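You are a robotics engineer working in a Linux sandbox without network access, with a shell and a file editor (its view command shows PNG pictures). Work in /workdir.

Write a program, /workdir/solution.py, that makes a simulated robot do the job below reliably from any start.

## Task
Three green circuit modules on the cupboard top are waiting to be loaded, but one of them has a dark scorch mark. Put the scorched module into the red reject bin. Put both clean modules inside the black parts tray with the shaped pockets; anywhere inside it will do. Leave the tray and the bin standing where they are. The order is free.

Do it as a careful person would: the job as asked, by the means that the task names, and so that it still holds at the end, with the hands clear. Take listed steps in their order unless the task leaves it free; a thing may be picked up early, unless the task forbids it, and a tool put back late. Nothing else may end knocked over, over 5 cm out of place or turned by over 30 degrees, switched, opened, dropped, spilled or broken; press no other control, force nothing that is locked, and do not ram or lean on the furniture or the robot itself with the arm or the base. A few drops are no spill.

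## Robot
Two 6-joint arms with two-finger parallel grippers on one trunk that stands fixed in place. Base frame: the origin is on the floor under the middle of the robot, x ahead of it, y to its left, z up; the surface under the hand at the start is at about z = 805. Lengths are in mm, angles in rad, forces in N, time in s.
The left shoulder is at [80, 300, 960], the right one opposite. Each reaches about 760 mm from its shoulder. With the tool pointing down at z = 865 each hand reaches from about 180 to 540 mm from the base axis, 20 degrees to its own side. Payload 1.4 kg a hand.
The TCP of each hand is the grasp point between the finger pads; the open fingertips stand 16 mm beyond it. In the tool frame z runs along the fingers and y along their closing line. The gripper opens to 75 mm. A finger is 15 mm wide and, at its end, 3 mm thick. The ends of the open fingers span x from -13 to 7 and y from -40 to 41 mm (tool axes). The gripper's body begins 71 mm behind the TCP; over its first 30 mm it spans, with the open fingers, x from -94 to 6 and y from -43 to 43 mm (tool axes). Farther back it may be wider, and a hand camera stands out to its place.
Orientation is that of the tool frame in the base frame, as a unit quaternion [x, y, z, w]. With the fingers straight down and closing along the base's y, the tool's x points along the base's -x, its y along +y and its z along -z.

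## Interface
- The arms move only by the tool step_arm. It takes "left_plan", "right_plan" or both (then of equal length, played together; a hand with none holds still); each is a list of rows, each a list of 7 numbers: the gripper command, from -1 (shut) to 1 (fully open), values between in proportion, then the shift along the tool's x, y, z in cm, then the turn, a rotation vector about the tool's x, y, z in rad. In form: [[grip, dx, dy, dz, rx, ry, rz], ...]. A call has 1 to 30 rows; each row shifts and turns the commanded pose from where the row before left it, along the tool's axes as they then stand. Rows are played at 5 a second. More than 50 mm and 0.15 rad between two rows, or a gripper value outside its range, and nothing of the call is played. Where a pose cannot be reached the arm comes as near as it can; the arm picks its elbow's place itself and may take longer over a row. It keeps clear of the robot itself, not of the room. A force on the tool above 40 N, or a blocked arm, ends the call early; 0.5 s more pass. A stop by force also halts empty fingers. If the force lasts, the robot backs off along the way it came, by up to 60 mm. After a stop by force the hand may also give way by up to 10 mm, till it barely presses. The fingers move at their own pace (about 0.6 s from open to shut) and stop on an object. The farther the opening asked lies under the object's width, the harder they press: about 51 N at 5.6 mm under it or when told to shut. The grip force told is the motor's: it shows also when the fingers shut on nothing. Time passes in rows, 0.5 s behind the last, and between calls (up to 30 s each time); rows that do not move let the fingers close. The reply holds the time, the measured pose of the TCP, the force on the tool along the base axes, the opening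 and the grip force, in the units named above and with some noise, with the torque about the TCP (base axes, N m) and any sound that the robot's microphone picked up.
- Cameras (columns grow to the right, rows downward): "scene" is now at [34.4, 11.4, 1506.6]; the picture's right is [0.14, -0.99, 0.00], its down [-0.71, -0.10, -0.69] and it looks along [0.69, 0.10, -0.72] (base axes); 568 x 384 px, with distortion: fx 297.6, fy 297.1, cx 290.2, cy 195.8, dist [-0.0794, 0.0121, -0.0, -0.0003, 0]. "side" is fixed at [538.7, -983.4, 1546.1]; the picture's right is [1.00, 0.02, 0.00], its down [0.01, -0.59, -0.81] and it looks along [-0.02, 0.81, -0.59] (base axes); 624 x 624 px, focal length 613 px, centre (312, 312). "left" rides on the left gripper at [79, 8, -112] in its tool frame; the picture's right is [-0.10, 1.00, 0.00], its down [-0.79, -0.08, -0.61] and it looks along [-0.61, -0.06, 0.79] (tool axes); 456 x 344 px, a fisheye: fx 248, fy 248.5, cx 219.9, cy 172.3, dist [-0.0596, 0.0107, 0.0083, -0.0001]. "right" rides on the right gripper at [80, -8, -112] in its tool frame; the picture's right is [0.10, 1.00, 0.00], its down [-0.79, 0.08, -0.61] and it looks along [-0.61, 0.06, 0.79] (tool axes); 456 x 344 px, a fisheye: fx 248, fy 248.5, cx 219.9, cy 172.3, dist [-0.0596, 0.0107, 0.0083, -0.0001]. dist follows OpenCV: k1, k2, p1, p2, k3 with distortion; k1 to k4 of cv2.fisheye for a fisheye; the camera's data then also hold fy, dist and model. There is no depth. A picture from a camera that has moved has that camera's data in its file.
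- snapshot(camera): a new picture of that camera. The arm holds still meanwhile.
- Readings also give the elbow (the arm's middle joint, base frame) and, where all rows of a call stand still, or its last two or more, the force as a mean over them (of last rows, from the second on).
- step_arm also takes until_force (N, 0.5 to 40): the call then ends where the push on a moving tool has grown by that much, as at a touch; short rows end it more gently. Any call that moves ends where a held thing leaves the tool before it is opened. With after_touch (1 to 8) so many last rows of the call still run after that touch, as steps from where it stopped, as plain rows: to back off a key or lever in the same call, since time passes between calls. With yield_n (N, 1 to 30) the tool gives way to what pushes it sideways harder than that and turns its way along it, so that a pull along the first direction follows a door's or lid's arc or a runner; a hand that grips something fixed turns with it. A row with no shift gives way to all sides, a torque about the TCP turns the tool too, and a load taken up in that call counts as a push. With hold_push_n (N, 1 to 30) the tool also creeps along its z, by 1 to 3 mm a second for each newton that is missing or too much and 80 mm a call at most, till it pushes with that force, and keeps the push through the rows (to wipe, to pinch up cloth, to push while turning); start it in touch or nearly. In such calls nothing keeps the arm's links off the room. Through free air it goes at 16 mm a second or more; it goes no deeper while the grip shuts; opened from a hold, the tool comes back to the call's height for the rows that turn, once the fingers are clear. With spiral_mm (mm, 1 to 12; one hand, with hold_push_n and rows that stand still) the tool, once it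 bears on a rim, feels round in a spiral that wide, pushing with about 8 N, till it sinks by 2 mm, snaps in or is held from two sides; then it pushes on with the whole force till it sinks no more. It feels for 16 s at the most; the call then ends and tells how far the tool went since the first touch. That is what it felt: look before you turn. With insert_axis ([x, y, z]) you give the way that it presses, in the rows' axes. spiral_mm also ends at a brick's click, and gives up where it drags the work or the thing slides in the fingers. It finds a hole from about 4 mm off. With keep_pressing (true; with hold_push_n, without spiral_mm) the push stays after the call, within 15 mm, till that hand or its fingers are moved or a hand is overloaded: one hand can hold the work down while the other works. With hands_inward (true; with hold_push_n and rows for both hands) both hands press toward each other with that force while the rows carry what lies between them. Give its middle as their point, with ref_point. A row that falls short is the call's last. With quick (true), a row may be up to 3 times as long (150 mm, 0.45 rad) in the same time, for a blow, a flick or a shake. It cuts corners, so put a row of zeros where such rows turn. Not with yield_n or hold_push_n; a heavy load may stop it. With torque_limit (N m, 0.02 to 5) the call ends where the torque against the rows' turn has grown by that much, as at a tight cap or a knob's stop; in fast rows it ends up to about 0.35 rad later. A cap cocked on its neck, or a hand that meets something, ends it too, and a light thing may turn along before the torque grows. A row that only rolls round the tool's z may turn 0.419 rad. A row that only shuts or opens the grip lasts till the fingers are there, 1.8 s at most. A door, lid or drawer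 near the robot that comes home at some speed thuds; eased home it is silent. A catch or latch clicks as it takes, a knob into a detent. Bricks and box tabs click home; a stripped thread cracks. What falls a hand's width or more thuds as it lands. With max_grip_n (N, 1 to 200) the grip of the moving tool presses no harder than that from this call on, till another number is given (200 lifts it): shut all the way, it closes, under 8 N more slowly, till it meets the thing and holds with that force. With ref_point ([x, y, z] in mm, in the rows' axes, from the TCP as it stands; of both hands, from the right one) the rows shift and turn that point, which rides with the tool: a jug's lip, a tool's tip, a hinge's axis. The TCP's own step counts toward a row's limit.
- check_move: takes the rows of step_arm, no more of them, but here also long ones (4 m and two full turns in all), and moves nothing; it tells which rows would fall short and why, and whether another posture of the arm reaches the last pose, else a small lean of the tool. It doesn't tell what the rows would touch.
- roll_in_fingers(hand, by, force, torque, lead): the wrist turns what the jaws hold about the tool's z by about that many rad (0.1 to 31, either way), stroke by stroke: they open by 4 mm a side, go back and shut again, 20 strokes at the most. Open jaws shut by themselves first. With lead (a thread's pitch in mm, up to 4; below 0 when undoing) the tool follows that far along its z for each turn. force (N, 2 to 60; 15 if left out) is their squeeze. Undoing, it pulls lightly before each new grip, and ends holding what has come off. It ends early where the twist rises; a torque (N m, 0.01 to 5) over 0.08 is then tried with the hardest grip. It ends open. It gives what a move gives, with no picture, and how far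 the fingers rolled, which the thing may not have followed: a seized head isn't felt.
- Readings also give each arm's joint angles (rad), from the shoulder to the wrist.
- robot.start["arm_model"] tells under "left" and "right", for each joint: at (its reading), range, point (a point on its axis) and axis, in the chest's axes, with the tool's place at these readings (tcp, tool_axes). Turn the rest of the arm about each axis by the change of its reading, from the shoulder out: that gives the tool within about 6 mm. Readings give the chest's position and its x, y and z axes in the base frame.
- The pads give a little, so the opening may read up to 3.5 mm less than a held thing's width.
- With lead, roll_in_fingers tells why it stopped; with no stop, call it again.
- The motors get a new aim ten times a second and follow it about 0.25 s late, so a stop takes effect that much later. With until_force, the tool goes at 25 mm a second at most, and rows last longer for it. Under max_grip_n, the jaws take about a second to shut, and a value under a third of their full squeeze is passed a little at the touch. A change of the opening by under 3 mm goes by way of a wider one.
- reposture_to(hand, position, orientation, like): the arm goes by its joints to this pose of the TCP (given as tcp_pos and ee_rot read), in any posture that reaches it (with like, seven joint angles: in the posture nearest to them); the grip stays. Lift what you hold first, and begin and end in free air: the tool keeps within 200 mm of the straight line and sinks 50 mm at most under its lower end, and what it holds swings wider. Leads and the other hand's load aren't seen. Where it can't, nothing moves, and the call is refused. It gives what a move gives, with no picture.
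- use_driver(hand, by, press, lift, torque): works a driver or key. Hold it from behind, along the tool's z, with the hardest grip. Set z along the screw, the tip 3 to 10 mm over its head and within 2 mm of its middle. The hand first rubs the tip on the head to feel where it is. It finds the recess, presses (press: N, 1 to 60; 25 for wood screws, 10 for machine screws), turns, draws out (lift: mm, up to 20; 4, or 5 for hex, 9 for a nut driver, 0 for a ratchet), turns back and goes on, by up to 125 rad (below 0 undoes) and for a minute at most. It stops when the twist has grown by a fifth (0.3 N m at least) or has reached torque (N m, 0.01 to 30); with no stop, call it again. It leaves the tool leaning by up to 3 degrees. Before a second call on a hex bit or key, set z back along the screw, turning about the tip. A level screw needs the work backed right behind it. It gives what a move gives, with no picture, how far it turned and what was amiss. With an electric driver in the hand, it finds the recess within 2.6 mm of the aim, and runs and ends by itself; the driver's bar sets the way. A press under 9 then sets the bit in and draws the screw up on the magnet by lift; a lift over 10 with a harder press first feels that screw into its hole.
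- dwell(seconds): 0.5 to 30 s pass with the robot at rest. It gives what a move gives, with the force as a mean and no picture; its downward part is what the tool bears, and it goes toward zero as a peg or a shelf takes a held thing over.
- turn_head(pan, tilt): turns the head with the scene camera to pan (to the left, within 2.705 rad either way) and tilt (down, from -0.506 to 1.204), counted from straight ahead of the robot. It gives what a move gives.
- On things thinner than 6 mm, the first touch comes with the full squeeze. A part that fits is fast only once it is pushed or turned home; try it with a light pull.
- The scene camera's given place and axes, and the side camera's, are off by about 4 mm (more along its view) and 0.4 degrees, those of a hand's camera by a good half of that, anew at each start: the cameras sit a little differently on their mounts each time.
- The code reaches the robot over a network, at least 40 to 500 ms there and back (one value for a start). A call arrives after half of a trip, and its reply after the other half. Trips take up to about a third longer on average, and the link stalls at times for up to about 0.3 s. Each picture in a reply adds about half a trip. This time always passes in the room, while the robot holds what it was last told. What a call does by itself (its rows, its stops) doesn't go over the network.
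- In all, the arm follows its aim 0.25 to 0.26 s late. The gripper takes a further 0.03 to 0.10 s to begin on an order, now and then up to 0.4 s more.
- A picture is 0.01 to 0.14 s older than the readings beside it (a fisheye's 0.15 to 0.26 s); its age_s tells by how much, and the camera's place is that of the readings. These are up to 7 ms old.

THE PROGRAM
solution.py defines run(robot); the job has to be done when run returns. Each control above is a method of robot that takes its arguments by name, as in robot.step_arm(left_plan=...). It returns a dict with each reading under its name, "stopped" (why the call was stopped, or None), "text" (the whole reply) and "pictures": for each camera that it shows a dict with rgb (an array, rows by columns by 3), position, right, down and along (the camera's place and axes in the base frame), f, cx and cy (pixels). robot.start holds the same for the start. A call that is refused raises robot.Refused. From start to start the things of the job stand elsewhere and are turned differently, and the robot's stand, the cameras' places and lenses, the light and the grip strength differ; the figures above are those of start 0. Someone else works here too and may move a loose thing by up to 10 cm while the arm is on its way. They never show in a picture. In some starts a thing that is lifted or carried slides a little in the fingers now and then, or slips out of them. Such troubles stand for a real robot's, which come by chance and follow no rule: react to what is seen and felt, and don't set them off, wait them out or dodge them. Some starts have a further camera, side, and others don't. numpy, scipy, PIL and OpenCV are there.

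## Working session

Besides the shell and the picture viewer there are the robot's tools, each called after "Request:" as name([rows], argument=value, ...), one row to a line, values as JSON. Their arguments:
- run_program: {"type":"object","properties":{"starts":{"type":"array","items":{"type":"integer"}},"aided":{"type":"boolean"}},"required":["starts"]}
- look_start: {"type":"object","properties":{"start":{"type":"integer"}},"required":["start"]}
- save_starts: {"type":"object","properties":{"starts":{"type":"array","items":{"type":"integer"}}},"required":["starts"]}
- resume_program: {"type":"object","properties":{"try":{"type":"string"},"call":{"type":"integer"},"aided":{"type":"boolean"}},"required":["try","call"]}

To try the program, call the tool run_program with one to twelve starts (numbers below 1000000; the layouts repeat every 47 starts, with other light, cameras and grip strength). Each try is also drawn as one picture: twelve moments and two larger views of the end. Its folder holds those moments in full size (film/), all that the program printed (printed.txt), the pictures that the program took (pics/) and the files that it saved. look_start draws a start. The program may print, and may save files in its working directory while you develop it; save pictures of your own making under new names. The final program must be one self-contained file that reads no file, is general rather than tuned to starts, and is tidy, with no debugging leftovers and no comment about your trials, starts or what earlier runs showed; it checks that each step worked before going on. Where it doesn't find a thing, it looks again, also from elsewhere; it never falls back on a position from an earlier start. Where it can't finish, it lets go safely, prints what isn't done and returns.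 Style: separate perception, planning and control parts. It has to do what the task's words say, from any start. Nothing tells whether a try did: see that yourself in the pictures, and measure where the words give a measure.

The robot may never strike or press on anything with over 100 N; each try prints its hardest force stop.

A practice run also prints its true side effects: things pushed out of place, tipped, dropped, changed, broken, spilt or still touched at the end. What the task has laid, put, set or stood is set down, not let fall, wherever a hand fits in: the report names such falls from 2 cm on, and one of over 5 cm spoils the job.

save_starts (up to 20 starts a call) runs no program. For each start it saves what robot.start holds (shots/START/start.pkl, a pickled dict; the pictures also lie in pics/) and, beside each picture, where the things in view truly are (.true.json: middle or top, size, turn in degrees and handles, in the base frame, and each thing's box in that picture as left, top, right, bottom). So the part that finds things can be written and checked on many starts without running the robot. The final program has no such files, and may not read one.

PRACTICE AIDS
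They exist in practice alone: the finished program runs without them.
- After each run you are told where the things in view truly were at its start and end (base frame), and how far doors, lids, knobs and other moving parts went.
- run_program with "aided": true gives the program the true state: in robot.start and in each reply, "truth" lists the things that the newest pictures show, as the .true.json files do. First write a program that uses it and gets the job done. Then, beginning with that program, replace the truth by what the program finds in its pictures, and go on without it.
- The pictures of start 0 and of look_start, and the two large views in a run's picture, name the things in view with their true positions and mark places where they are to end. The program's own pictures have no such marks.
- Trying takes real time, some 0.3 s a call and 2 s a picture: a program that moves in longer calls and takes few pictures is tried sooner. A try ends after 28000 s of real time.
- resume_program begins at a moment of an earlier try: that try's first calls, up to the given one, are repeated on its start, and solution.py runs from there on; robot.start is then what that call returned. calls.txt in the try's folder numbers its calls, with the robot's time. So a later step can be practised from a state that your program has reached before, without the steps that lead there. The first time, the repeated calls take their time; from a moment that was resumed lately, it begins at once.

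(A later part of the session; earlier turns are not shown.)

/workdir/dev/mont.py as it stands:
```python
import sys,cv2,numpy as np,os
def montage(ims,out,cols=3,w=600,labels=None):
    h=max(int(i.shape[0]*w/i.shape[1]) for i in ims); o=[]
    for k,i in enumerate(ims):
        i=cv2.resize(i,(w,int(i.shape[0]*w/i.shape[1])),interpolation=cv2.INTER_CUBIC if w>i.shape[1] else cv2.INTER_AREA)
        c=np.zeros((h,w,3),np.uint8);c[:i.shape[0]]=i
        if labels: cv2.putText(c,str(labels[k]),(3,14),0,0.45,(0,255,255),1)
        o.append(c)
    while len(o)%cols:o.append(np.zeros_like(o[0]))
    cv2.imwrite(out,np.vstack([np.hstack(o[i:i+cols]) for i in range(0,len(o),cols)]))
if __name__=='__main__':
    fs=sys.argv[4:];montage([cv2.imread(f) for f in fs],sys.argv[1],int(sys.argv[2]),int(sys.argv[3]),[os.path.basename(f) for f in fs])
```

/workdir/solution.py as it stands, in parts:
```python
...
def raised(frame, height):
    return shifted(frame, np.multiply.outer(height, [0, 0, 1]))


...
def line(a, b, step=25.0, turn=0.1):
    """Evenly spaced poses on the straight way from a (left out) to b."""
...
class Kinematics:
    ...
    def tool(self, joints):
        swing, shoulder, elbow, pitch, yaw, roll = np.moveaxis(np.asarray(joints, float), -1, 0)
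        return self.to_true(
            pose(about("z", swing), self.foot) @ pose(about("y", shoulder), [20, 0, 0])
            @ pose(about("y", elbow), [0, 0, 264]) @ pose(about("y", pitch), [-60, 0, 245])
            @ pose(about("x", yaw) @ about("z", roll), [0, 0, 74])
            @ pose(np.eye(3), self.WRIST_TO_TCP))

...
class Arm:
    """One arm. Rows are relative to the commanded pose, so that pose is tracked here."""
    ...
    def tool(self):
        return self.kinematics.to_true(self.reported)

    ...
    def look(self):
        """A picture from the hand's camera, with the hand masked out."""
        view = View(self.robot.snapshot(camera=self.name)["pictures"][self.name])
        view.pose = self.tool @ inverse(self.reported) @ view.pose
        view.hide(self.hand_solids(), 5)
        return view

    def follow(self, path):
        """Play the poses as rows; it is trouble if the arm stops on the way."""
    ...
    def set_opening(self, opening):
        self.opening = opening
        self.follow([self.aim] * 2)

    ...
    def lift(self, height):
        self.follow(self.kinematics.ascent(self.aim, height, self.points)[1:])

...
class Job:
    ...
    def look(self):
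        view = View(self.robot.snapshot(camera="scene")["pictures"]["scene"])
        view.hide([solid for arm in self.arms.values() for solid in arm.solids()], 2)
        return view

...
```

```bash
cd /workdir && ls runs/007_start0; cat runs/007_start0/log.txt
```

```text
calls.txt
film
film.png
log.txt
pics
printed.txt
solution.py
[1]     move 8 [301.9 297.9 995.9] lag [-0.4 -0.2 -4.1] F [-1.8, 0.1, -1.1] w 74.6
[2]     move 12 [ 195.3  512.1 1064.7] lag [-2.2 -2.1 -4.2] F [4.1, 0.8, 1.5] w 74.6
[4]     move 8 [ 394.8 -300.2  993.8] lag [-0.6 -0.2 -6.1] F [-0.5, -0.6, -1.7] w 75.0
[5]     move 12 [ 197.4 -515.3 1068.9] lag [-0.1 -1.1 -0. ] F [2.3, -1.8, 1.2] w 75.0
[8] SURVEY bin [ 693.2 -429.2  805.   -22.5] tray [ 629.   217.2  805.  -172.7]
[8]    wait [ 494.3 -131.   805.    24.1] m0.89 s1.00 sh1.01
[8]    wait [ 692.8 -114.4  805.    50.5] m0.88 s1.00 sh0.90
[8]    wait [ 412.9 -336.2  805.   -83.9] m0.87 s1.00 sh0.28
[8] PLAN Transfer right S [ 412.9 -336.2  805.   -83.9] $22 tabA+0 None
[9]     move 15 [ 451.2 -314.9  885.8] lag [-0.8  1.   3.8] F [2.8, -0.5, 0.6] w 75.0
[10]   align m0.87 s0.90 [-1.  -2.7  3.7 -6.7 -1.6  0.4]
[10] sight shift [-7.5  6.4  1.5] skew [-1.6 -6.7  0.4]
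[11]     move 3 [ 451.3 -315.   851.8] lag [-0.7  0.9  1.8] F [-6.8, 0.2, -0.6] w 75.0
[11]   settle err [-0.7  0.9  1.8] ang 0.7 lead [0. 0. 0.] res 26
[12]   align m0.86 s0.87 [-1.  -1.4  1.2 -0.9 -0.   0.3]
[12] sight shift [-5.1  6.7  0.9] skew [-1.7 -7.5  0.7]
[13]     move 3 [ 453.4 -314.9  826.2] lag [1.4 1.1 4.2] F [-3.9, 0.5, 2.0] w 75.0
[14]     move 1 [ 453.2 -315.2  824.2] lag [2.4 1.6 5.5] F [1.6, -0.7, 2.9] w 75.0
[15]     move 1 [ 453.3 -315.7  824.1] lag [3.4 1.7 7.2] F [5.7, 1.2, 3.8] w 75.0
[16]     move 1 [ 453.3 -315.5  824. ] lag [4.5 2.1 8.8] F [7.2, 0.0, 5.0] w 75.0
[16]   settle err [1.3 0.5 2. ] ang 1.2 lead [-3.2 -1.6 -6.8] res 36
[17]     move 2 [ 452.6 -314.5  823.6] lag [3.8 3.1 8.4] F [2.3, 0.4, 3.0] w 53.4
[18]     move 2 [ 447.8 -314.9  831.4] lag [-1.   2.7 -8.8] F [-1.6, 0.0, -3.1] w 53.4
[19]   align m0.84 s0.79 [ 1.  -3.6 -1.   0.4 -0.1  1.6]
[19] hold slid 4.9476962740047625 w 53.4
[20]     move 26 [ 675.1 -439.7 1052.9] lag [-4.   1.6 -2.4] F [-0.8, 0.7, -1.3] w 53.4
[22]   align m0.63 s0.78 [-0.9 -0.3  2.2 -1.7  1.6  1.5]
[22] hold slid 5.0911132966556885 w 53.4
[23]     move 1 [ 678.1 -440.2 1051.9] lag [-2.4  1.4 -2.3] F [3.2, -1.7, 2.3] w 53.4
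[24]     move 1 [ 679.3 -440.7 1050.9] lag [-2.1  1.8 -4.5] F [-4.9, 1.3, -1.7] w 53.4
[25]     move 1 [ 679.2 -440.9 1050.5] lag [-1.3  1.9 -6.4] F [-7.2, 1.9, -3.0] w 53.4
[26]     move 1 [ 678.9 -440.9 1052.4] lag [-0.5  2.  -6.1] F [1.4, 0.1, -1.0] w 53.4
[26]   settle err [-1.6  0.7 -1.8] ang 1.0 lead [-1.  -1.3  4.4] res -0
[27]     move 3 [ 682.2 -442.9 1022.4] lag [-2.4  1.4 -7.7] F [-10.8, 3.5, -5.6] w 53.4
[28]     move 3 [ 684.3 -442.9  997. ] lag [-3.2  1.5 -1.2] F [-7.3, 0.8, -2.4] w 53.4
[29]     move 3 [ 687.4 -444.2  965.6] lag [-5.1  1.1 -3.4] F [-5.2, 1.1, -2.1] w 53.4
[30]     move 3 [ 690.5 -444.6  933.3] lag [-4.1  0.5 -4.2] F [-13.9, 3.5, -2.4] w 53.4
[31]     move 2 [ 691.6 -444.   912.5] lag [-4.7  1.1 -4.9] F [-0.8, -0.8, -1.3] w 53.4
[32]     move 3 [ 692.3 -444.7  912. ] lag [-4.   0.4  0.6] F [-0.5, -0.2, 0.7] w 53.4
[34] lower over 9.200757379182278 pred [ 663.5 -450.9  874.7] yaw -106 tilt 53 low 821 true ([662.0, -461.0, 877.0], -109.0, 53, [824.0, 931.0])
[35]     move 2 [ 693.3 -445.2  912.7] lag [-3.  -0.1  1.3] F [-1.4, 1.2, 0.1] w 75.0
[36]     move 11 [ 678.  -441.3 1113.6] lag [  0.9  -0.4 -14.6] F [-3.6, 0.2, -3.6] w 75.0
[37]     move 20 [ 193.6 -510.9 1070.3] lag [ 1.2 -3.4  0.5] F [3.2, -2.9, 4.8] w 75.0
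[40] SURVEY bin [ 693.1 -429.2  805.   -22.5] tray [ 629.5  217.   805.  -172.9]
[40]    wait [ 494.3 -131.1  805.    24.1] m0.89 s1.00 sh1.01
[40]    wait [ 692.9 -114.4  805.    50.5] m0.87 s1.00 sh0.89
[40] PLAN Transfer right c [ 494.3 -131.1  805.    24.1] $34 pinch+12 [451.3 -91.6 805.  107.6]
[41]     move 21 [462.6 -98.6 900. ] lag [ 1.4 -1.5  4.9] F [-0.1, -0.9, 0.8] w 46.1
[42]   align m0.88 s0.97 [-0.7 -0.3  1.7 -1.1 -4.4 -0.1]
[42] sight shift [-4.7  7.   1.5] skew [-2.8 -3.1  0.7]
[43]     move 3 [461.7 -97.6 858.8] lag [ 0.4 -0.5 -4.4] F [6.3, 2.4, -0.1] w 46.1
[44]     move 1 [461.5 -97.6 860. ] lag [ 0.6 -0.9 -6.6] F [8.9, 4.6, -0.4] w 46.1
[45]     move 1 [460.3 -97.5 861.7] lag [-0.4 -1.2 -7.5] F [2.5, 0.0, -0.6] w 46.1
[45]   settle err [-1.  -0.4 -1.5] ang 0.9 lead [-0.6  0.8  6. ] res 47
[46]   align m0.88 s0.91 [-3.4 -0.2  1.3  1.1  0.4  0.6]
[46] sight shift [-3.5  8.2 -0.8] skew [-1.6 -3.5  1.2]
[47]     move 3 [462.9 -96.4 840.7] lag [1.7 0.7 5.6] F [-0.5, -0.3, 1.5] w 46.1
[48]     move 1 [461.  -97.1 836. ] lag [1.1 0.6 5.4] F [0.8, 0.7, 1.2] w 46.1
[48]   settle err [-0.2  0.   0.9] ang 0.5 lead [-1.3 -0.6 -4.5] res 59
[49]     move 2 [460.9 -97.  835.9] lag [1.  0.7 5.3] F [-2.1, -0.1, 1.5] w 15.4
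[50]     move 2 [ 455.5 -100.2  845.9] lag [-4.4 -2.5 -9.7] F [5.2, 3.1, -2.2] w 15.4
[51]   align m0.84 s0.87 [ 0.1  0.5 -1.7  0.5 -0.  -0.1]
[51] hold slid 2.1723927726963055 w 15.4
[52]     move 18 [ 411.2 -122.4  865.9] lag [-2.9 -1.6 -5.5] F [2.0, 1.3, -0.9] w 15.4
[54]   align m0.69 s0.86 [ 1.3 -0.1 -0.7  0.1 -1.1 -0.7]
[54] hold slid 1.8795601930298034 w 15.4
[55]     move 1 [ 411.3 -122.6  865.9] lag [-2.8 -1.8 -5.5] F [2.5, 1.7, -1.2] w 15.4
[56]     move 1 [ 411.5 -122.2  868.8] lag [-4.8 -2.9 -6.9] F [-3.4, -2.0, -3.2] w 15.4
[57]     move 1 [ 415.4 -120.7  873.5] lag [-3.  -2.5 -4.3] F [-6.2, -1.8, -1.7] w 15.4
[57]   settle err [1.3 0.1 2.1] ang 1.2 lead [4.3 2.6 6.4] res 51
[58]     move 3 [ 415.7 -119.6  854.1] lag [-1.4 -1.3  3.5] F [-0.2, -2.0, 0.4] w 15.4
[59]     move 2 [ 415.8 -119.7  848.1] lag [-1.3 -1.4  3.5] F [0.0, 0.4, 1.4] w 15.4
[60]     move 2 [ 416.8 -119.6  842.2] lag [-0.3 -1.3  3.6] F [-0.7, 0.2, 0.6] w 15.4
[61]     move 3 [ 416.4 -119.4  836.4] lag [-0.7 -1.1  3.8] F [0.3, 0.4, 2.1] w 15.4
[62]     move 3 [ 416.3 -119.1  836.1] lag [-0.8 -0.8  9.5] F [0.4, 0.0, 5.1] w 15.4
[64] lower over -0.26280646705583877 pred [453.4 -89.1 818.8] yaw 107 tilt 1 low 803 true ([457.0, -97.0, 823.0], 108.0, 3, [804.0, 842.0])
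[65]     move 2 [ 416.1 -119.7  836.5] lag [-1.  -1.4  9.9] F [-1.6, -0.7, 0.5] w 45.7
[66]     move 4 [ 415.8 -119.7  875.5] lag [-1.3 -1.4 -6.1] F [-0.3, -0.2, -2.3] w 45.7
[68]     move 20 [ 196.3 -507.7 1069.4] lag [ 2.3 -1.7  1.3] F [1.4, -1.1, 2.1] w 45.7
[71] SURVEY bin [ 693.1 -429.2  805.   -22.5] tray [ 629.5  217.   805.  -172.9]
[71]    wait [455.  -90.2 805.  107.4] m0.92 s1.00 sh0.93
[71]    wait [ 692.9 -114.4  805.    50.6] m0.87 s1.00 sh0.90
[71] PLAN Transfer left c [455.  -90.2 805.  107.4] $10 pinch2+24 None
[72]     move 30 [ 415.3 -111.5  897.9] lag [-0.1  1.   2.4] F [1.8, -2.1, 0.2] w 46.1
[73]   align m0.90 s0.97 [-4.2 -0.4 -4.2  0.3 -4.8 -3.7]
[73] sight shift [-4.8  2.4  4.5] skew [ 0.5 -4.8  2.3]
[74]     move 4 [ 416.9 -113.3  868.3] lag [ 1.7 -1.1  5.1] F [6.6, -7.2, 1.4] w 46.1
[75]     move 1 [ 414.2 -110.2  857.2] lag [ 0.4  1.2 -1.9] F [2.7, -2.6, -0.4] w 46.1
[76]     move 1 [ 415.5 -112.2  864.3] lag [0.9 0.8 0.4] F [3.2, -2.5, -0.3] w 46.1
[76]   settle err [0.3 0.  1.1] ang 0.1 lead [-0.6 -0.8  0.7] res 4
[77]   align m0.90 s1.00 [ 4.6  0.6  2.7  0.7  0.6 -0.5]
[77] sight shift [-4.6  1.6  1.3] skew [-0.4 -4.2  2. ]
[78]     move 3 [ 416.6 -112.6  842.1] lag [ 1.2 -0.1  6.6] F [-8.1, 9.0, -0.3] w 46.1
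[79]     move 1 [ 416.2 -113.5  838.1] lag [ 1.7 -1.1  7.9] F [0.4, 0.0, 2.3] w 46.1
[80]     move 1 [ 415.3 -111.9  833.6] lag [ 1.4 -0.3  5.4] F [-0.3, -0.8, 1.0] w 46.1
[81]     move 1 [ 414.9 -112.4  833.7] lag [ 0.9 -0.3  4. ] F [-5.1, 4.6, 0.3] w 46.1
[81]   settle err [-0.5  0.1 -1.8] ang 0.6 lead [-1.5  0.4 -5.8] res 10
[82]     move 2 [ 415.7 -111.7  833.4] lag [1.7 0.4 3.7] F [-7.8, 8.0, 0.3] w 15.7
[83]     move 2 [ 412.1 -108.5  849.7] lag [-1.9  3.6 -5. ] F [6.1, -7.8, -0.1] w 18.8
[84]   align m0.86 s0.96 [ -1.1   2.4 -14.5  -0.8   0.5   0.3]
[84] hold slid 14.597658422039476 w 18.8
[85] TROUBLE in follow the left arm stopped: stopped in row 8 (left hand): the held thing left the tool; the commanded pose is now the measured one
[86]     move 2 [ 411.4 -106.8  933.1] lag [ 0.4  2.  -3.3] F [0.5, -0.6, -0.1] w 46.1
[87]     move 3 [ 410.2 -106.3  964.3] lag [  0.2   1.4 -12.8] F [3.8, -4.4, 1.4] w 46.1
[88]     move 27 [ 196.   518.6 1074.1] lag [3.1 2.8 3.9] F [3.0, 1.9, 3.0] w 46.1
[91] SURVEY bin [ 694.  -428.6  805.   -21.9] tray [ 629.5  216.9  805.  -172.9]
[91]    wait [444.4 -88.2 805.  106.5] m0.92 s1.00 sh0.98
[91]    wait [ 692.9 -114.4  805.    50.5] m0.87 s1.00 sh0.89
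[91] PLAN Transfer left c [444.4 -88.2 805.  106.5] $15 pinch2+34 None
[92]     move 30 [ 404.9 -109.2  905.3] lag [ 0.9 -0.9 10.1] F [3.3, -3.1, 3.0] w 46.1
[93]   align m0.90 s0.83 [-4.1 -0.4 -4.7 -0.3 -0.6  0.5]
[93] sight shift [-4.7  2.4  6.3] skew [ 0.1 -4.8  2.3]
[94]     move 4 [ 404.9 -109.1  871.5] lag [ 0.9 -0.8  8.3] F [0.3, -0.3, 3.1] w 46.1
[95]     move 1 [ 403.9 -109.4  866.4] lag [ 0.6 -1.7  9.6] F [-2.3, 2.9, 1.3] w 46.1
[96]     move 1 [ 404.1 -108.   863.7] lag [ 0.7 -1.2  9.5] F [1.1, -0.5, 2.4] w 46.1
[96]   settle err [0.1 0.3 0.5] ang 0.7 lead [-0.6  1.5 -9. ] res 52
[97]   align m0.89 s1.00 [ 3.   1.2  1.1  0.6  0.7 -0. ]
[97] sight shift [-4.6  0.4  4.7] skew [-0.4 -4.1  2.6]
[98]     move 2 [ 405.  -110.5  843.7] lag [ 1.  -2.1  8.5] F [1.2, -2.8, 1.5] w 46.1
[99]     move 1 [ 404.7 -109.4  837.7] lag [ 1.5 -2.7  8.9] F [0.4, -1.1, 1.4] w 46.1
[100]     move 1 [ 403.5 -107.5  833.6] lag [ 0.9 -1.6  6.8] F [-4.6, 4.6, 0.9] w 46.1
[101]     move 1 [ 403.6 -107.5  833.3] lag [ 0.6 -0.9  5.2] F [-2.3, 0.6, 1.2] w 46.1
[101]   settle err [-0.4  0.9 -1.9] ang 0.6 lead [-1.   1.8 -7.1] res 61
[102]     move 2 [ 403.3 -108.   833.4] lag [ 0.3 -1.4  5.3] F [-1.9, 1.1, 1.9] w 15.6
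[103]     move 2 [ 398.9 -102.5  837.8] lag [ -4.1   4.1 -15.3] F [0.0, 0.1, -3.5] w 15.6
[104]   align m0.78 s0.91 [-1.4  2.2  0.3  0.4 -0.3  0.3]
[104] hold slid 2.4763382217550713 w 15.6
[105]     move 20 [511.9 167.7 928.6] lag [-3.7  1.3 -9.1] F [9.9, -2.2, 0.3] w 15.6
[107]   align m0.85 s0.91 [ 0.5  0.2 -0.3  0.4 -0.1 -0.8]
[107] hold slid 0.9814132568917486 w 15.6
[108]     move 1 [511.7 167.8 928.3] lag [-3.9  1.4 -9.4] F [6.0, -1.6, -0.6] w 15.6
[109]     move 1 [513.8 167.  935.1] lag [-4.9  1.7 -9. ] F [-3.9, 1.6, -4.0] w 15.6
[110]     move 1 [515.4 166.2 938.1] lag [-4.7  1.4 -8. ] F [-2.5, 0.2, -3.4] w 15.6
[110]   settle err [-0.2 -0.2  0.4] ang 1.3 lead [ 4.5 -1.6  8.4] res 72
[111]     move 3 [517.5 165.9 923.4] lag [-2.8  0.9  2.7] F [1.4, -0.1, 0.6] w 15.6
[112]     move 2 [517.7 165.6 917.7] lag [-2.6  0.6  3. ] F [1.0, -0.4, 1.2] w 15.6
[113]     move 2 [517.5 165.6 911.5] lag [-2.8  0.6  2.8] F [2.2, -1.1, 1.4] w 15.6
[114]     move 2 [516.9 165.2 904.2] lag [-3.4  0.2  1.5] F [-4.6, 0.5, -0.7] w 15.6
[115]     move 3 [517.5 165.3 898.4] lag [-2.8  0.3  1.7] F [-2.2, 0.9, 0.2] w 15.6
[116]     move 2 [519.3 164.3 896.4] lag [-1.  -0.7  5.7] F [0.6, 0.1, 3.0] w 15.6
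[118] lower over -6.260708869038353 pred [539.4 202.3 881.4] yaw 143 tilt 1 low 866 true ([541.0, 203.0, 887.0], 143.0, 1, [871.0, 903.0])
[119]     move 2 [520.9 164.5 896.3] lag [ 0.6 -0.5  5.6] F [-3.7, 0.7, 1.1] w 45.5
[120]     move 4 [519.  165.4 936.4] lag [-1.3  0.4 -9.3] F [-5.1, 1.6, -4.1] w 45.9
[121]     move 20 [ 196.4  516.5 1073.6] lag [ 3.5  1.9 -0. ] F [2.4, 2.1, 1.8] w 45.9
[124] SURVEY bin [ 694.3 -428.7  805.   -23.2] tray [628.9 216.5 805.    7.2]
[124]    wait [ 692.9 -114.4  805.    50.5] m0.87 s1.00 sh0.90
[124]    load [541.3 210.2 873.  143.2] m0.87 s1.00 sh0.98
[124] PLAN Transfer right c [ 692.9 -114.4  805.    50.5] $66 pinch+42 [ 487.4 -153.2  805.   -12.4]
[125]     move 26 [ 643.3 -104.6  897.2] lag [-1.  -1.8  3.4] F [-1.7, 0.2, 1.0] w 45.7
[126]   align m0.84 s1.00 [ 6.6  0.8 -5.2  2.2 -1.  -0.3]
[126] sight shift [-7.3  4.4  3.4] skew [-0.3 -2.5 -0.5]
[127]     move 4 [ 645.3 -101.4  873.5] lag [ 0.7  1.3 11.3] F [1.2, 1.0, 1.1] w 45.7
[128]     move 1 [ 644.4 -102.3  863.8] lag [0.3 1.4 8. ] F [-2.0, -0.1, 1.6] w 45.7
[128]   settle err [-0.2  0.4  1.6] ang 1.5 lead [-0.5 -1.  -6.4] res 5
[129]   align m0.83 s1.00 [-1.4  0.9  0.2  0.5  0.3  0. ]
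[129] sight shift [-7.8  6.5  2.7] skew [ 0.1 -2.8 -0.8]
[130]     move 2 [ 643.6 -101.4  838.7] lag [-1.3  1.2  4.1] F [-8.5, -1.2, 1.0] w 45.7
[131]     move 1 [ 645.8 -101.5  837.1] lag [-0.1  2.1  5.8] F [-1.6, -0.1, 1.0] w 45.7
[132]     move 1 [ 646.  -101.9  834.9] lag [0.8 2.5 5.7] F [1.1, 1.2, 0.6] w 45.4
[132]   settle err [1.1 0.7 0.3] ang 1.1 lead [ 0.3 -1.8 -5.3] res 3
[133]     move 2 [ 645.3 -102.2  831.8] lag [0.1 2.2 2.6] F [-0.3, 0.6, 0.3] w 15.6
[134]     move 2 [ 639.1 -103.6  834.3] lag [ -5.6   1.  -17.7] F [-7.3, -1.9, -3.3] w 15.6
[135]   align m0.64 s0.87 [-3.1  2.2  3.8  0.9  1.7  0.8]
[135] hold slid 7.098772771203048 w 15.6
[136]     move 16 [ 474.2 -108.   854.4] lag [ -4.5  -0.7 -10.1] F [6.9, 3.7, -2.0] w 15.6
[138]   align m0.68 s0.89 [ 0.7 -1.5 -2.6 -0.5  1.3 -0.3]
[138] hold slid 3.5359036747426487 w 15.6
[139]     move 1 [ 474.  -108.   854.2] lag [ -4.7  -0.7 -10.3] F [3.5, 2.7, -0.8] w 15.6
[140]     move 1 [ 475.3 -107.9  857.6] lag [ -7.1  -1.2 -13.3] F [-4.6, -2.3, -2.8] w 15.6
[141]     move 1 [ 479.6 -107.   864. ] lag [ -5.5  -0.8 -12.4] F [-0.6, -0.9, -3.3] w 15.6
[141]   settle err [ 0.9  0.3 -0.5] ang 1.7 lead [ 6.4  1.1 11.9] res 83
[142]     move 3 [ 481.3 -104.9  853.8] lag [-2.9  1.6  1.9] F [-0.2, 0.7, 1.5] w 15.6
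[143]     move 3 [ 480.9 -105.4  848.1] lag [-3.3  1.1  2.2] F [0.9, 0.6, 1.1] w 15.6
[144]     move 3 [ 482.3 -105.   841.3] lag [-1.9  1.5  1.4] F [1.1, 0.1, 1.6] w 15.6
[145]     move 2 [ 484.9 -104.7  840.8] lag [0.7 1.8 6.9] F [0.6, 1.2, 2.2] w 15.6
[147] lower over 11.305919923338593 pred [ 494.9 -152.1  828.5] yaw -12 tilt 1 low 813 true ([501.0, -155.0, 825.0], -13.0, 4, [805.0, 844.0])
[148]     move 2 [ 484.7 -105.   839.5] lag [0.5 1.5 5.6] F [-1.1, -0.4, 1.2] w 45.7
[149]     move 4 [ 481.4 -106.4  880.8] lag [-2.8  0.1 -8.1] F [0.4, 0.6, -2.6] w 45.7
[150]     move 22 [ 193.3 -510.7 1069. ] lag [ 3.6 -3.  -2.6] F [3.7, 0.1, 0.3] w 45.7
[153] SURVEY bin [ 694.  -428.5  805.   -23.3] tray [ 629.   217.1  805.  -172.6]
[153]    wait [ 498.4 -148.5  805.   -12.9] m0.89 s1.00 sh1.00
[153]    load [541.3 210.2 873.  143.2] m0.87 s1.00 sh0.98
[153] PLAN Transfer left c [ 498.4 -148.5  805.   -12.9] $28 pinch+42 None
[154]     move 30 [ 488.6 -102.3  905.5] lag [ 1.1 -1.9 10.9] F [1.4, 0.1, 2.1] w 45.9
[155]   align m0.89 s1.00 [ 3.7  0.  -2.7  3.2 -1.5  1. ]
[155] sight shift [-10.9   2.1   5.9] skew [ 2.7 -2.6  1.2]
[156]     move 3 [488.2 -99.8 868.5] lag [0.6 0.6 5.9] F [-9.1, 11.0, -1.0] w 45.9
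[157]     move 1 [ 489.4 -101.8  867.7] lag [ 2.3 -1.   9.8] F [0.8, 0.7, 0.2] w 45.9
[158]     move 1 [487.1 -99.5 857.8] lag [1.4 0.2 4. ] F [6.7, -5.5, 0.2] w 45.9
[159]     move 1 [486.3 -99.3 857.3] lag [ 0.3  1.1 -0.4] F [-4.5, 4.1, -1.0] w 45.9
[159]   settle err [-1.3  1.1 -5.3] ang 0.4 lead [-1.5 -0.  -4.9] res 25
[160]   align m0.87 s1.00 [-2.4  0.   1.1  0.2 -0.  -0.2]
[160] sight shift [-10.1   3.1   4.7] skew [ 2.7 -2.5  1. ]
[161]     move 2 [ 490.1 -101.3  845.5] lag [ 2.5 -0.9 10.9] F [-0.3, 0.3, 2.3] w 45.9
[162]     move 1 [487.4 -99.7 836.5] lag [ 1.8 -0.   8.3] F [1.3, -1.3, 1.6] w 45.9
[163]     move 1 [487.5 -99.8 836.1] lag [1.8 0.4 9.4] F [-3.6, 4.6, 1.8] w 45.7
[164]     move 1 [ 487.3 -100.   836.2] lag [ 1.5  0.7 10.7] F [-1.9, 3.6, 2.3] w 45.7
[164]   settle err [-0.3  0.4  1.6] ang 0.7 lead [-1.8 -0.3 -9.1] res 30
[165]     move 2 [ 488.5 -101.   835. ] lag [ 2.7 -0.3  9.5] F [-3.4, 4.0, 1.4] w 15.4
[166]     move 2 [484.9 -96.7 839.9] lag [ -0.9   4.  -10.6] F [2.8, -2.9, -3.4] w 15.4
[167]   align m0.74 s0.90 [-1.3 -1.2 -1.1  0.7  0.6  0. ]
[167] hold slid 2.456754464116326 w 15.4
[168]     move 28 [598.3 323.2 924.8] lag [ -4.8  -1.2 -13.2] F [8.0, -1.4, 0.6] w 15.4
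[170]   align m0.76 s0.90 [ 0.5 -1.1 -0.5  0.1  0.5 -0.5]
[170] hold slid 1.497802831117152 w 15.4
[171]     move 1 [598.2 323.2 924.6] lag [ -4.9  -1.2 -13.4] F [6.7, -0.7, 0.4] w 15.4
[172]     move 1 [602.5 323.3 936.1] lag [-4.6 -2.1 -8.3] F [-4.5, -0.3, -2.3] w 15.4
[172]   settle err [-0.6 -1.1 -1.9] ang 1.6 lead [4.  1.  6.4] res 24
[173]     move 3 [604.2 323.8 921.2] lag [-3.5 -2.7 -0.1] F [1.6, -0.8, 0.6] w 15.4
[174]     move 2 [603.1 324.1 915.4] lag [-4.6 -2.4  0.1] F [1.5, -1.4, 0.0] w 15.4
[175]     move 3 [603.6 324.1 911. ] lag [-4.1 -2.4  1.7] F [0.3, 0.3, 0.5] w 15.4
[176]     move 2 [604.4 324.8 904.2] lag [-3.3 -1.7  0.9] F [-4.1, -0.7, -1.0] w 15.4
[177]     move 3 [604.7 324.7 901.4] lag [-3.  -1.8  4.1] F [-0.2, 0.0, 0.9] w 15.4
[178]     move 3 [605.9 324.7 897.4] lag [-1.8 -1.8  6.1] F [-0.8, -0.6, 1.7] w 15.4
[179]     move 2 [610.5 324.2 896.3] lag [ 2.8 -2.3 11. ] F [4.7, -0.1, 3.2] w 15.4
[181] lower over -6.67854508417247 pred [656.9 301.  881.6] yaw 39 tilt 1 low 866 true ([658.0, 297.0, 887.0], 40.0, 2, [869.0, 904.0])
[182]     move 2 [608.5 325.3 891.8] lag [ 0.8 -1.2  6.5] F [0.1, 0.0, 1.2] w 45.4
[183]     move 4 [606.1 325.3 930. ] lag [ -1.6  -1.2 -10.3] F [-3.1, 0.3, -2.0] w 45.4
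[184]     move 20 [ 189.9  521.  1074. ] lag [2.5 3.7 0.4] F [2.5, 2.3, 3.3] w 45.4
[187] SURVEY bin [ 693.1 -429.2  805.   -22.5] tray [628.7 216.8 805.    7.3]
[187]    load [541.3 210.2 873.  143.2] m0.87 s1.00 sh0.97
[187]    load [659.4 300.1 873.   40.9] m0.85 s1.00 sh0.95
```

View /workdir/runs/007_start0/film.png

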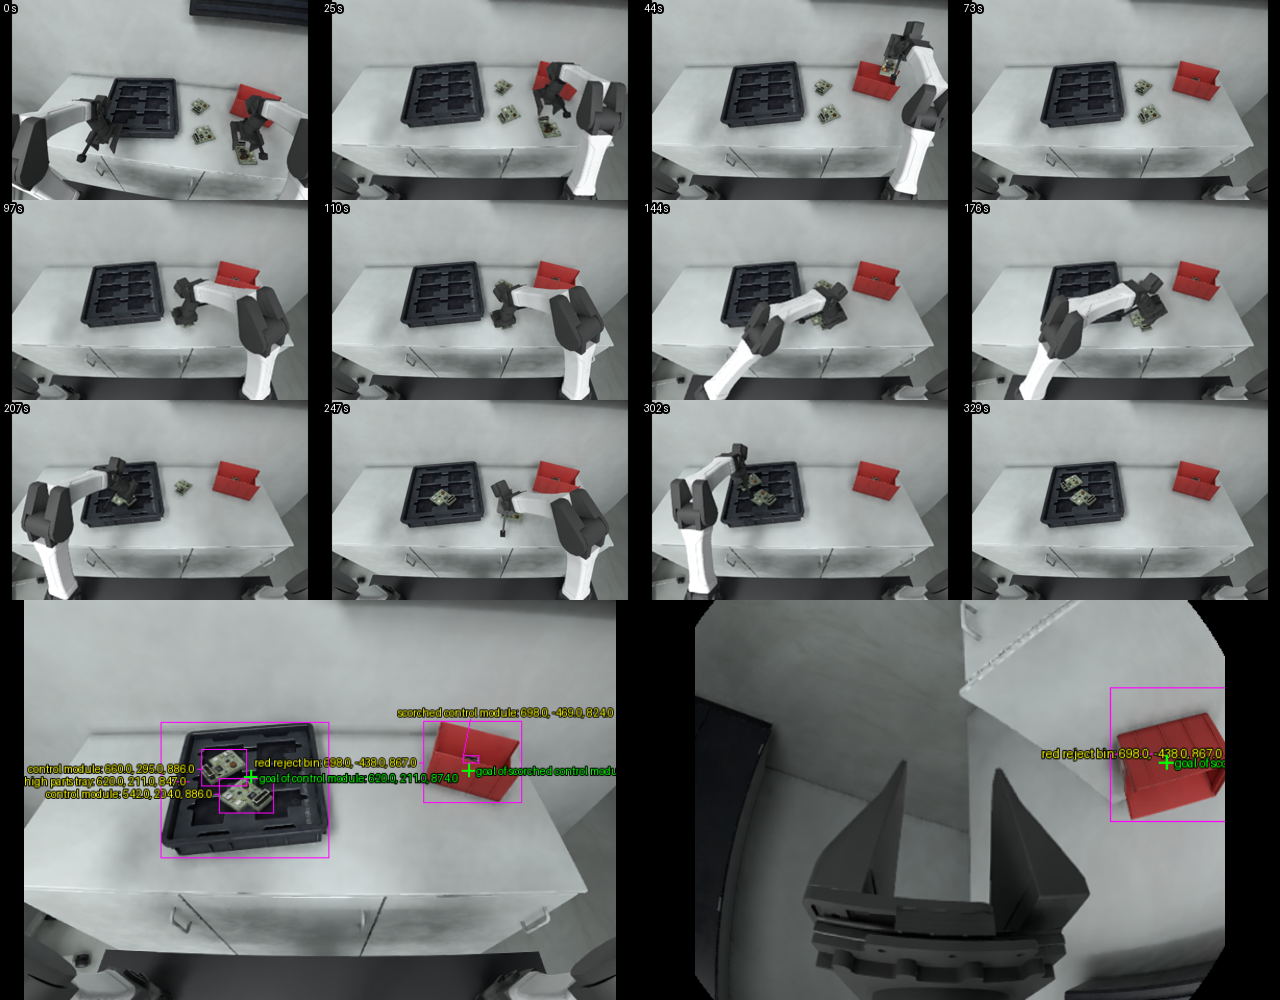

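```bash
cd /workdir && cat > dev/x5.py <<'EOF'
np.set_printoptions(precision=1,suppress=True,linewidth=200)
def tr(robot):
    return [(t['centre'],t['yaw'],t['tilt'],t['foot_top_z']) for t in robot.snapshot(camera='side')['truth'] if 'scorch' in t['name'] or 'bin' in t['name']]
def run(robot):
    R=Arm(robot,'right');R.opening=0
    for i in range(5):
        R.follow(line(R.aim,raised(R.aim,-7),4));print(R.tool[:3,3],R.reading['right_contact_force'],tr(robot)[0])
    R.look();R.set_opening(75);print(R.reading['text'][-150:],tr(robot));R.look()
    R.lift(60);R.look();R.lift(60);R.look();R.lift(60);R.look()
EOF
cat src/[a-e]*.py dev/x5.py > solution.py; sed -n 28,38p runs/007_start0/calls.txt
```

```text
28 52.7 s step_arm
29 54.2 s step_arm
30 55.8 s step_arm
31 57.2 s step_arm
32 58.7 s step_arm
33 59.2 s snapshot
34 59.9 s snapshot
35 61.6 s step_arm
36 64.8 s step_arm
37 69.8 s step_arm
38 70.9 s reposture_to
```

Request:
resume_program(try="007_start0", call=32, aided=true)

```text
start 0: the program ran to its end; ended at 80 s after 20 calls; force stops 0; side effects: none; picture: runs/008_start0/film.png
truly, at the start (base frame, mm): scorched control module middle [416.0, -345.0, 820.0], turned -84.0 degrees; red reject bin middle [698.0, -438.0, 867.0], turned -21.0 degrees; control module middle [496.0, -138.0, 820.0], turned 25.0 degrees; high parts tray middle [620.0, 211.0, 847.0], turned -173.0 degrees; control module middle [696.0, -121.0, 820.0], turned 50.0 degrees
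truly, at the end (base frame, mm): scorched control module middle [685.0, -468.0, 824.0], turned -104.0 degrees; red reject bin middle [698.0, -438.0, 867.0], turned -21.0 degrees; control module middle [496.0, -138.0, 820.0], turned 25.0 degrees; high parts tray middle [620.0, 211.0, 847.0], turned -173.0 degrees; control module middle [696.0, -121.0, 820.0], turned 50.0 degrees
[ 697.4 -451.2  903.3] [4.2, -1.2, 0.1] ([662.0, -461.0, 870.0], -109.0, 53, [816.0, 924.0])
[ 697.3 -451.3  896.3] [-0.3, 0.8, 0.2] ([663.0, -461.0, 863.0], -109.0, 53, [809.0, 917.0])
[ 700.5 -451.6  896.2] [-10.4, 1.7, 0.4] ([666.0, -462.0, 863.0], -109.0, 54, [809.0, 917.0])
[ 701.9 -452.8  896.2] [4.4, 0.0, 3.7] ([669.0, -463.0, 863.0], -109.0, 54, [809.0, 917.0])
[ 704.9 -454.   895. ] [4.5, -1.1, 4.1] ([671.0, -464.0, 863.0], -109.0, 53, [809.0, 917.0])
s z of: [1.92, -2.094]
chest position: [-0.1, 0.2, 959.9]
chest axes: [[1.0, 0.0, 0.0], [0.0, 1.0, 0.0], [0.0, 0.0, 1.0]]
head pan, tilt: [0.0, 0.902] [([685.0, -468.0, 824.0], -104.0, 0, [809.0, 839.0]), ([698.0, -438.0, 867.0], -21.0, 0, [805.0, 930.0])]
```

```bash
cd /workdir && ls runs/008_start0/pics runs/007_start0/pics | grep png | tr '\n' ' '; python3 dev/mont.py view/a.png 3 456 runs/007_start0/pics/0{2,3}*_right.png $(ls runs/008_start0/pics/*_right.png | tail -5)
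```

```text
000_left.png 000_right.png 000_scene.png 000_side.png 010_scene.png 013_right.png 015_right.png 024_right.png 027_scene.png 028_right.png 041_scene.png 042_side.png 050_scene.png 053_right.png 057_right.png 064_right.png 067_scene.png 068_right.png 079_scene.png 080_side.png 088_scene.png 091_left.png 095_left.png 103_left.png 112_scene.png 115_left.png 119_left.png 127_left.png 130_scene.png 131_left.png 142_scene.png 143_side.png 150_scene.png 152_right.png 156_right.png 162_right.png 165_scene.png 166_right.png 174_scene.png 175_side.png 181_scene.png 183_left.png 189_left.png 196_left.png 199_scene.png 200_left.png 210_scene.png 211_side.png 217_scene.png 044_side.png 046_side.png 048_side.png 051_side.png 053_side.png 054_right.png 056_side.png 058_right.png 060_right.png 063_right.png 065_right.png [ WARN:0@0.018] global loadsave.cpp:275 findDecoder imread_('runs/007_start0/pics/03*_right.png'): can't open/read file: check file path/integrity
Traceback (most recent call last):
  File "/workdir/dev/mont.py", line 12, in <module>
    fs=sys.argv[4:];montage([cv2.imread(f) for f in fs],sys.argv[1],int(sys.argv[2]),int(sys.argv[3]),[os.path.basename(f) for f in fs])
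                    ~~~~~~~^^^^^^^^^^^^^^^^^^^^^^^^^^^^^^^^^^^^^^^^^^^^^^^^^^^^^^^^^^^^^^^^^^^^^^^^^^^^^^^^^^^^^^^^^^^^^^^^^^^^^^^^^^^^^
  File "/workdir/dev/mont.py", line 3, in montage
    h=max(int(i.shape[0]*w/i.shape[1]) for i in ims); o=[]
  File "/workdir/dev/mont.py", line 3, in <genexpr>
    h=max(int(i.shape[0]*w/i.shape[1]) for i in ims); o=[]
              ^^^^^^^
AttributeError: 'NoneType' object has no attribute 'shape'
```

View /workdir/view/a.png

```text
The path /workdir/view/a.png does not exist. Please provide a valid path.
```

```bash
cd /workdir && python3 dev/mont.py view/a.png 3 456 runs/007_start0/pics/028_right.png $(ls runs/008_start0/pics/*_right.png | tail -5) runs/007_start0/pics/027_scene.png runs/008_start0/pics/053_side.png runs/007_start0/pics/103_left.png
```

```text
(no output)
```

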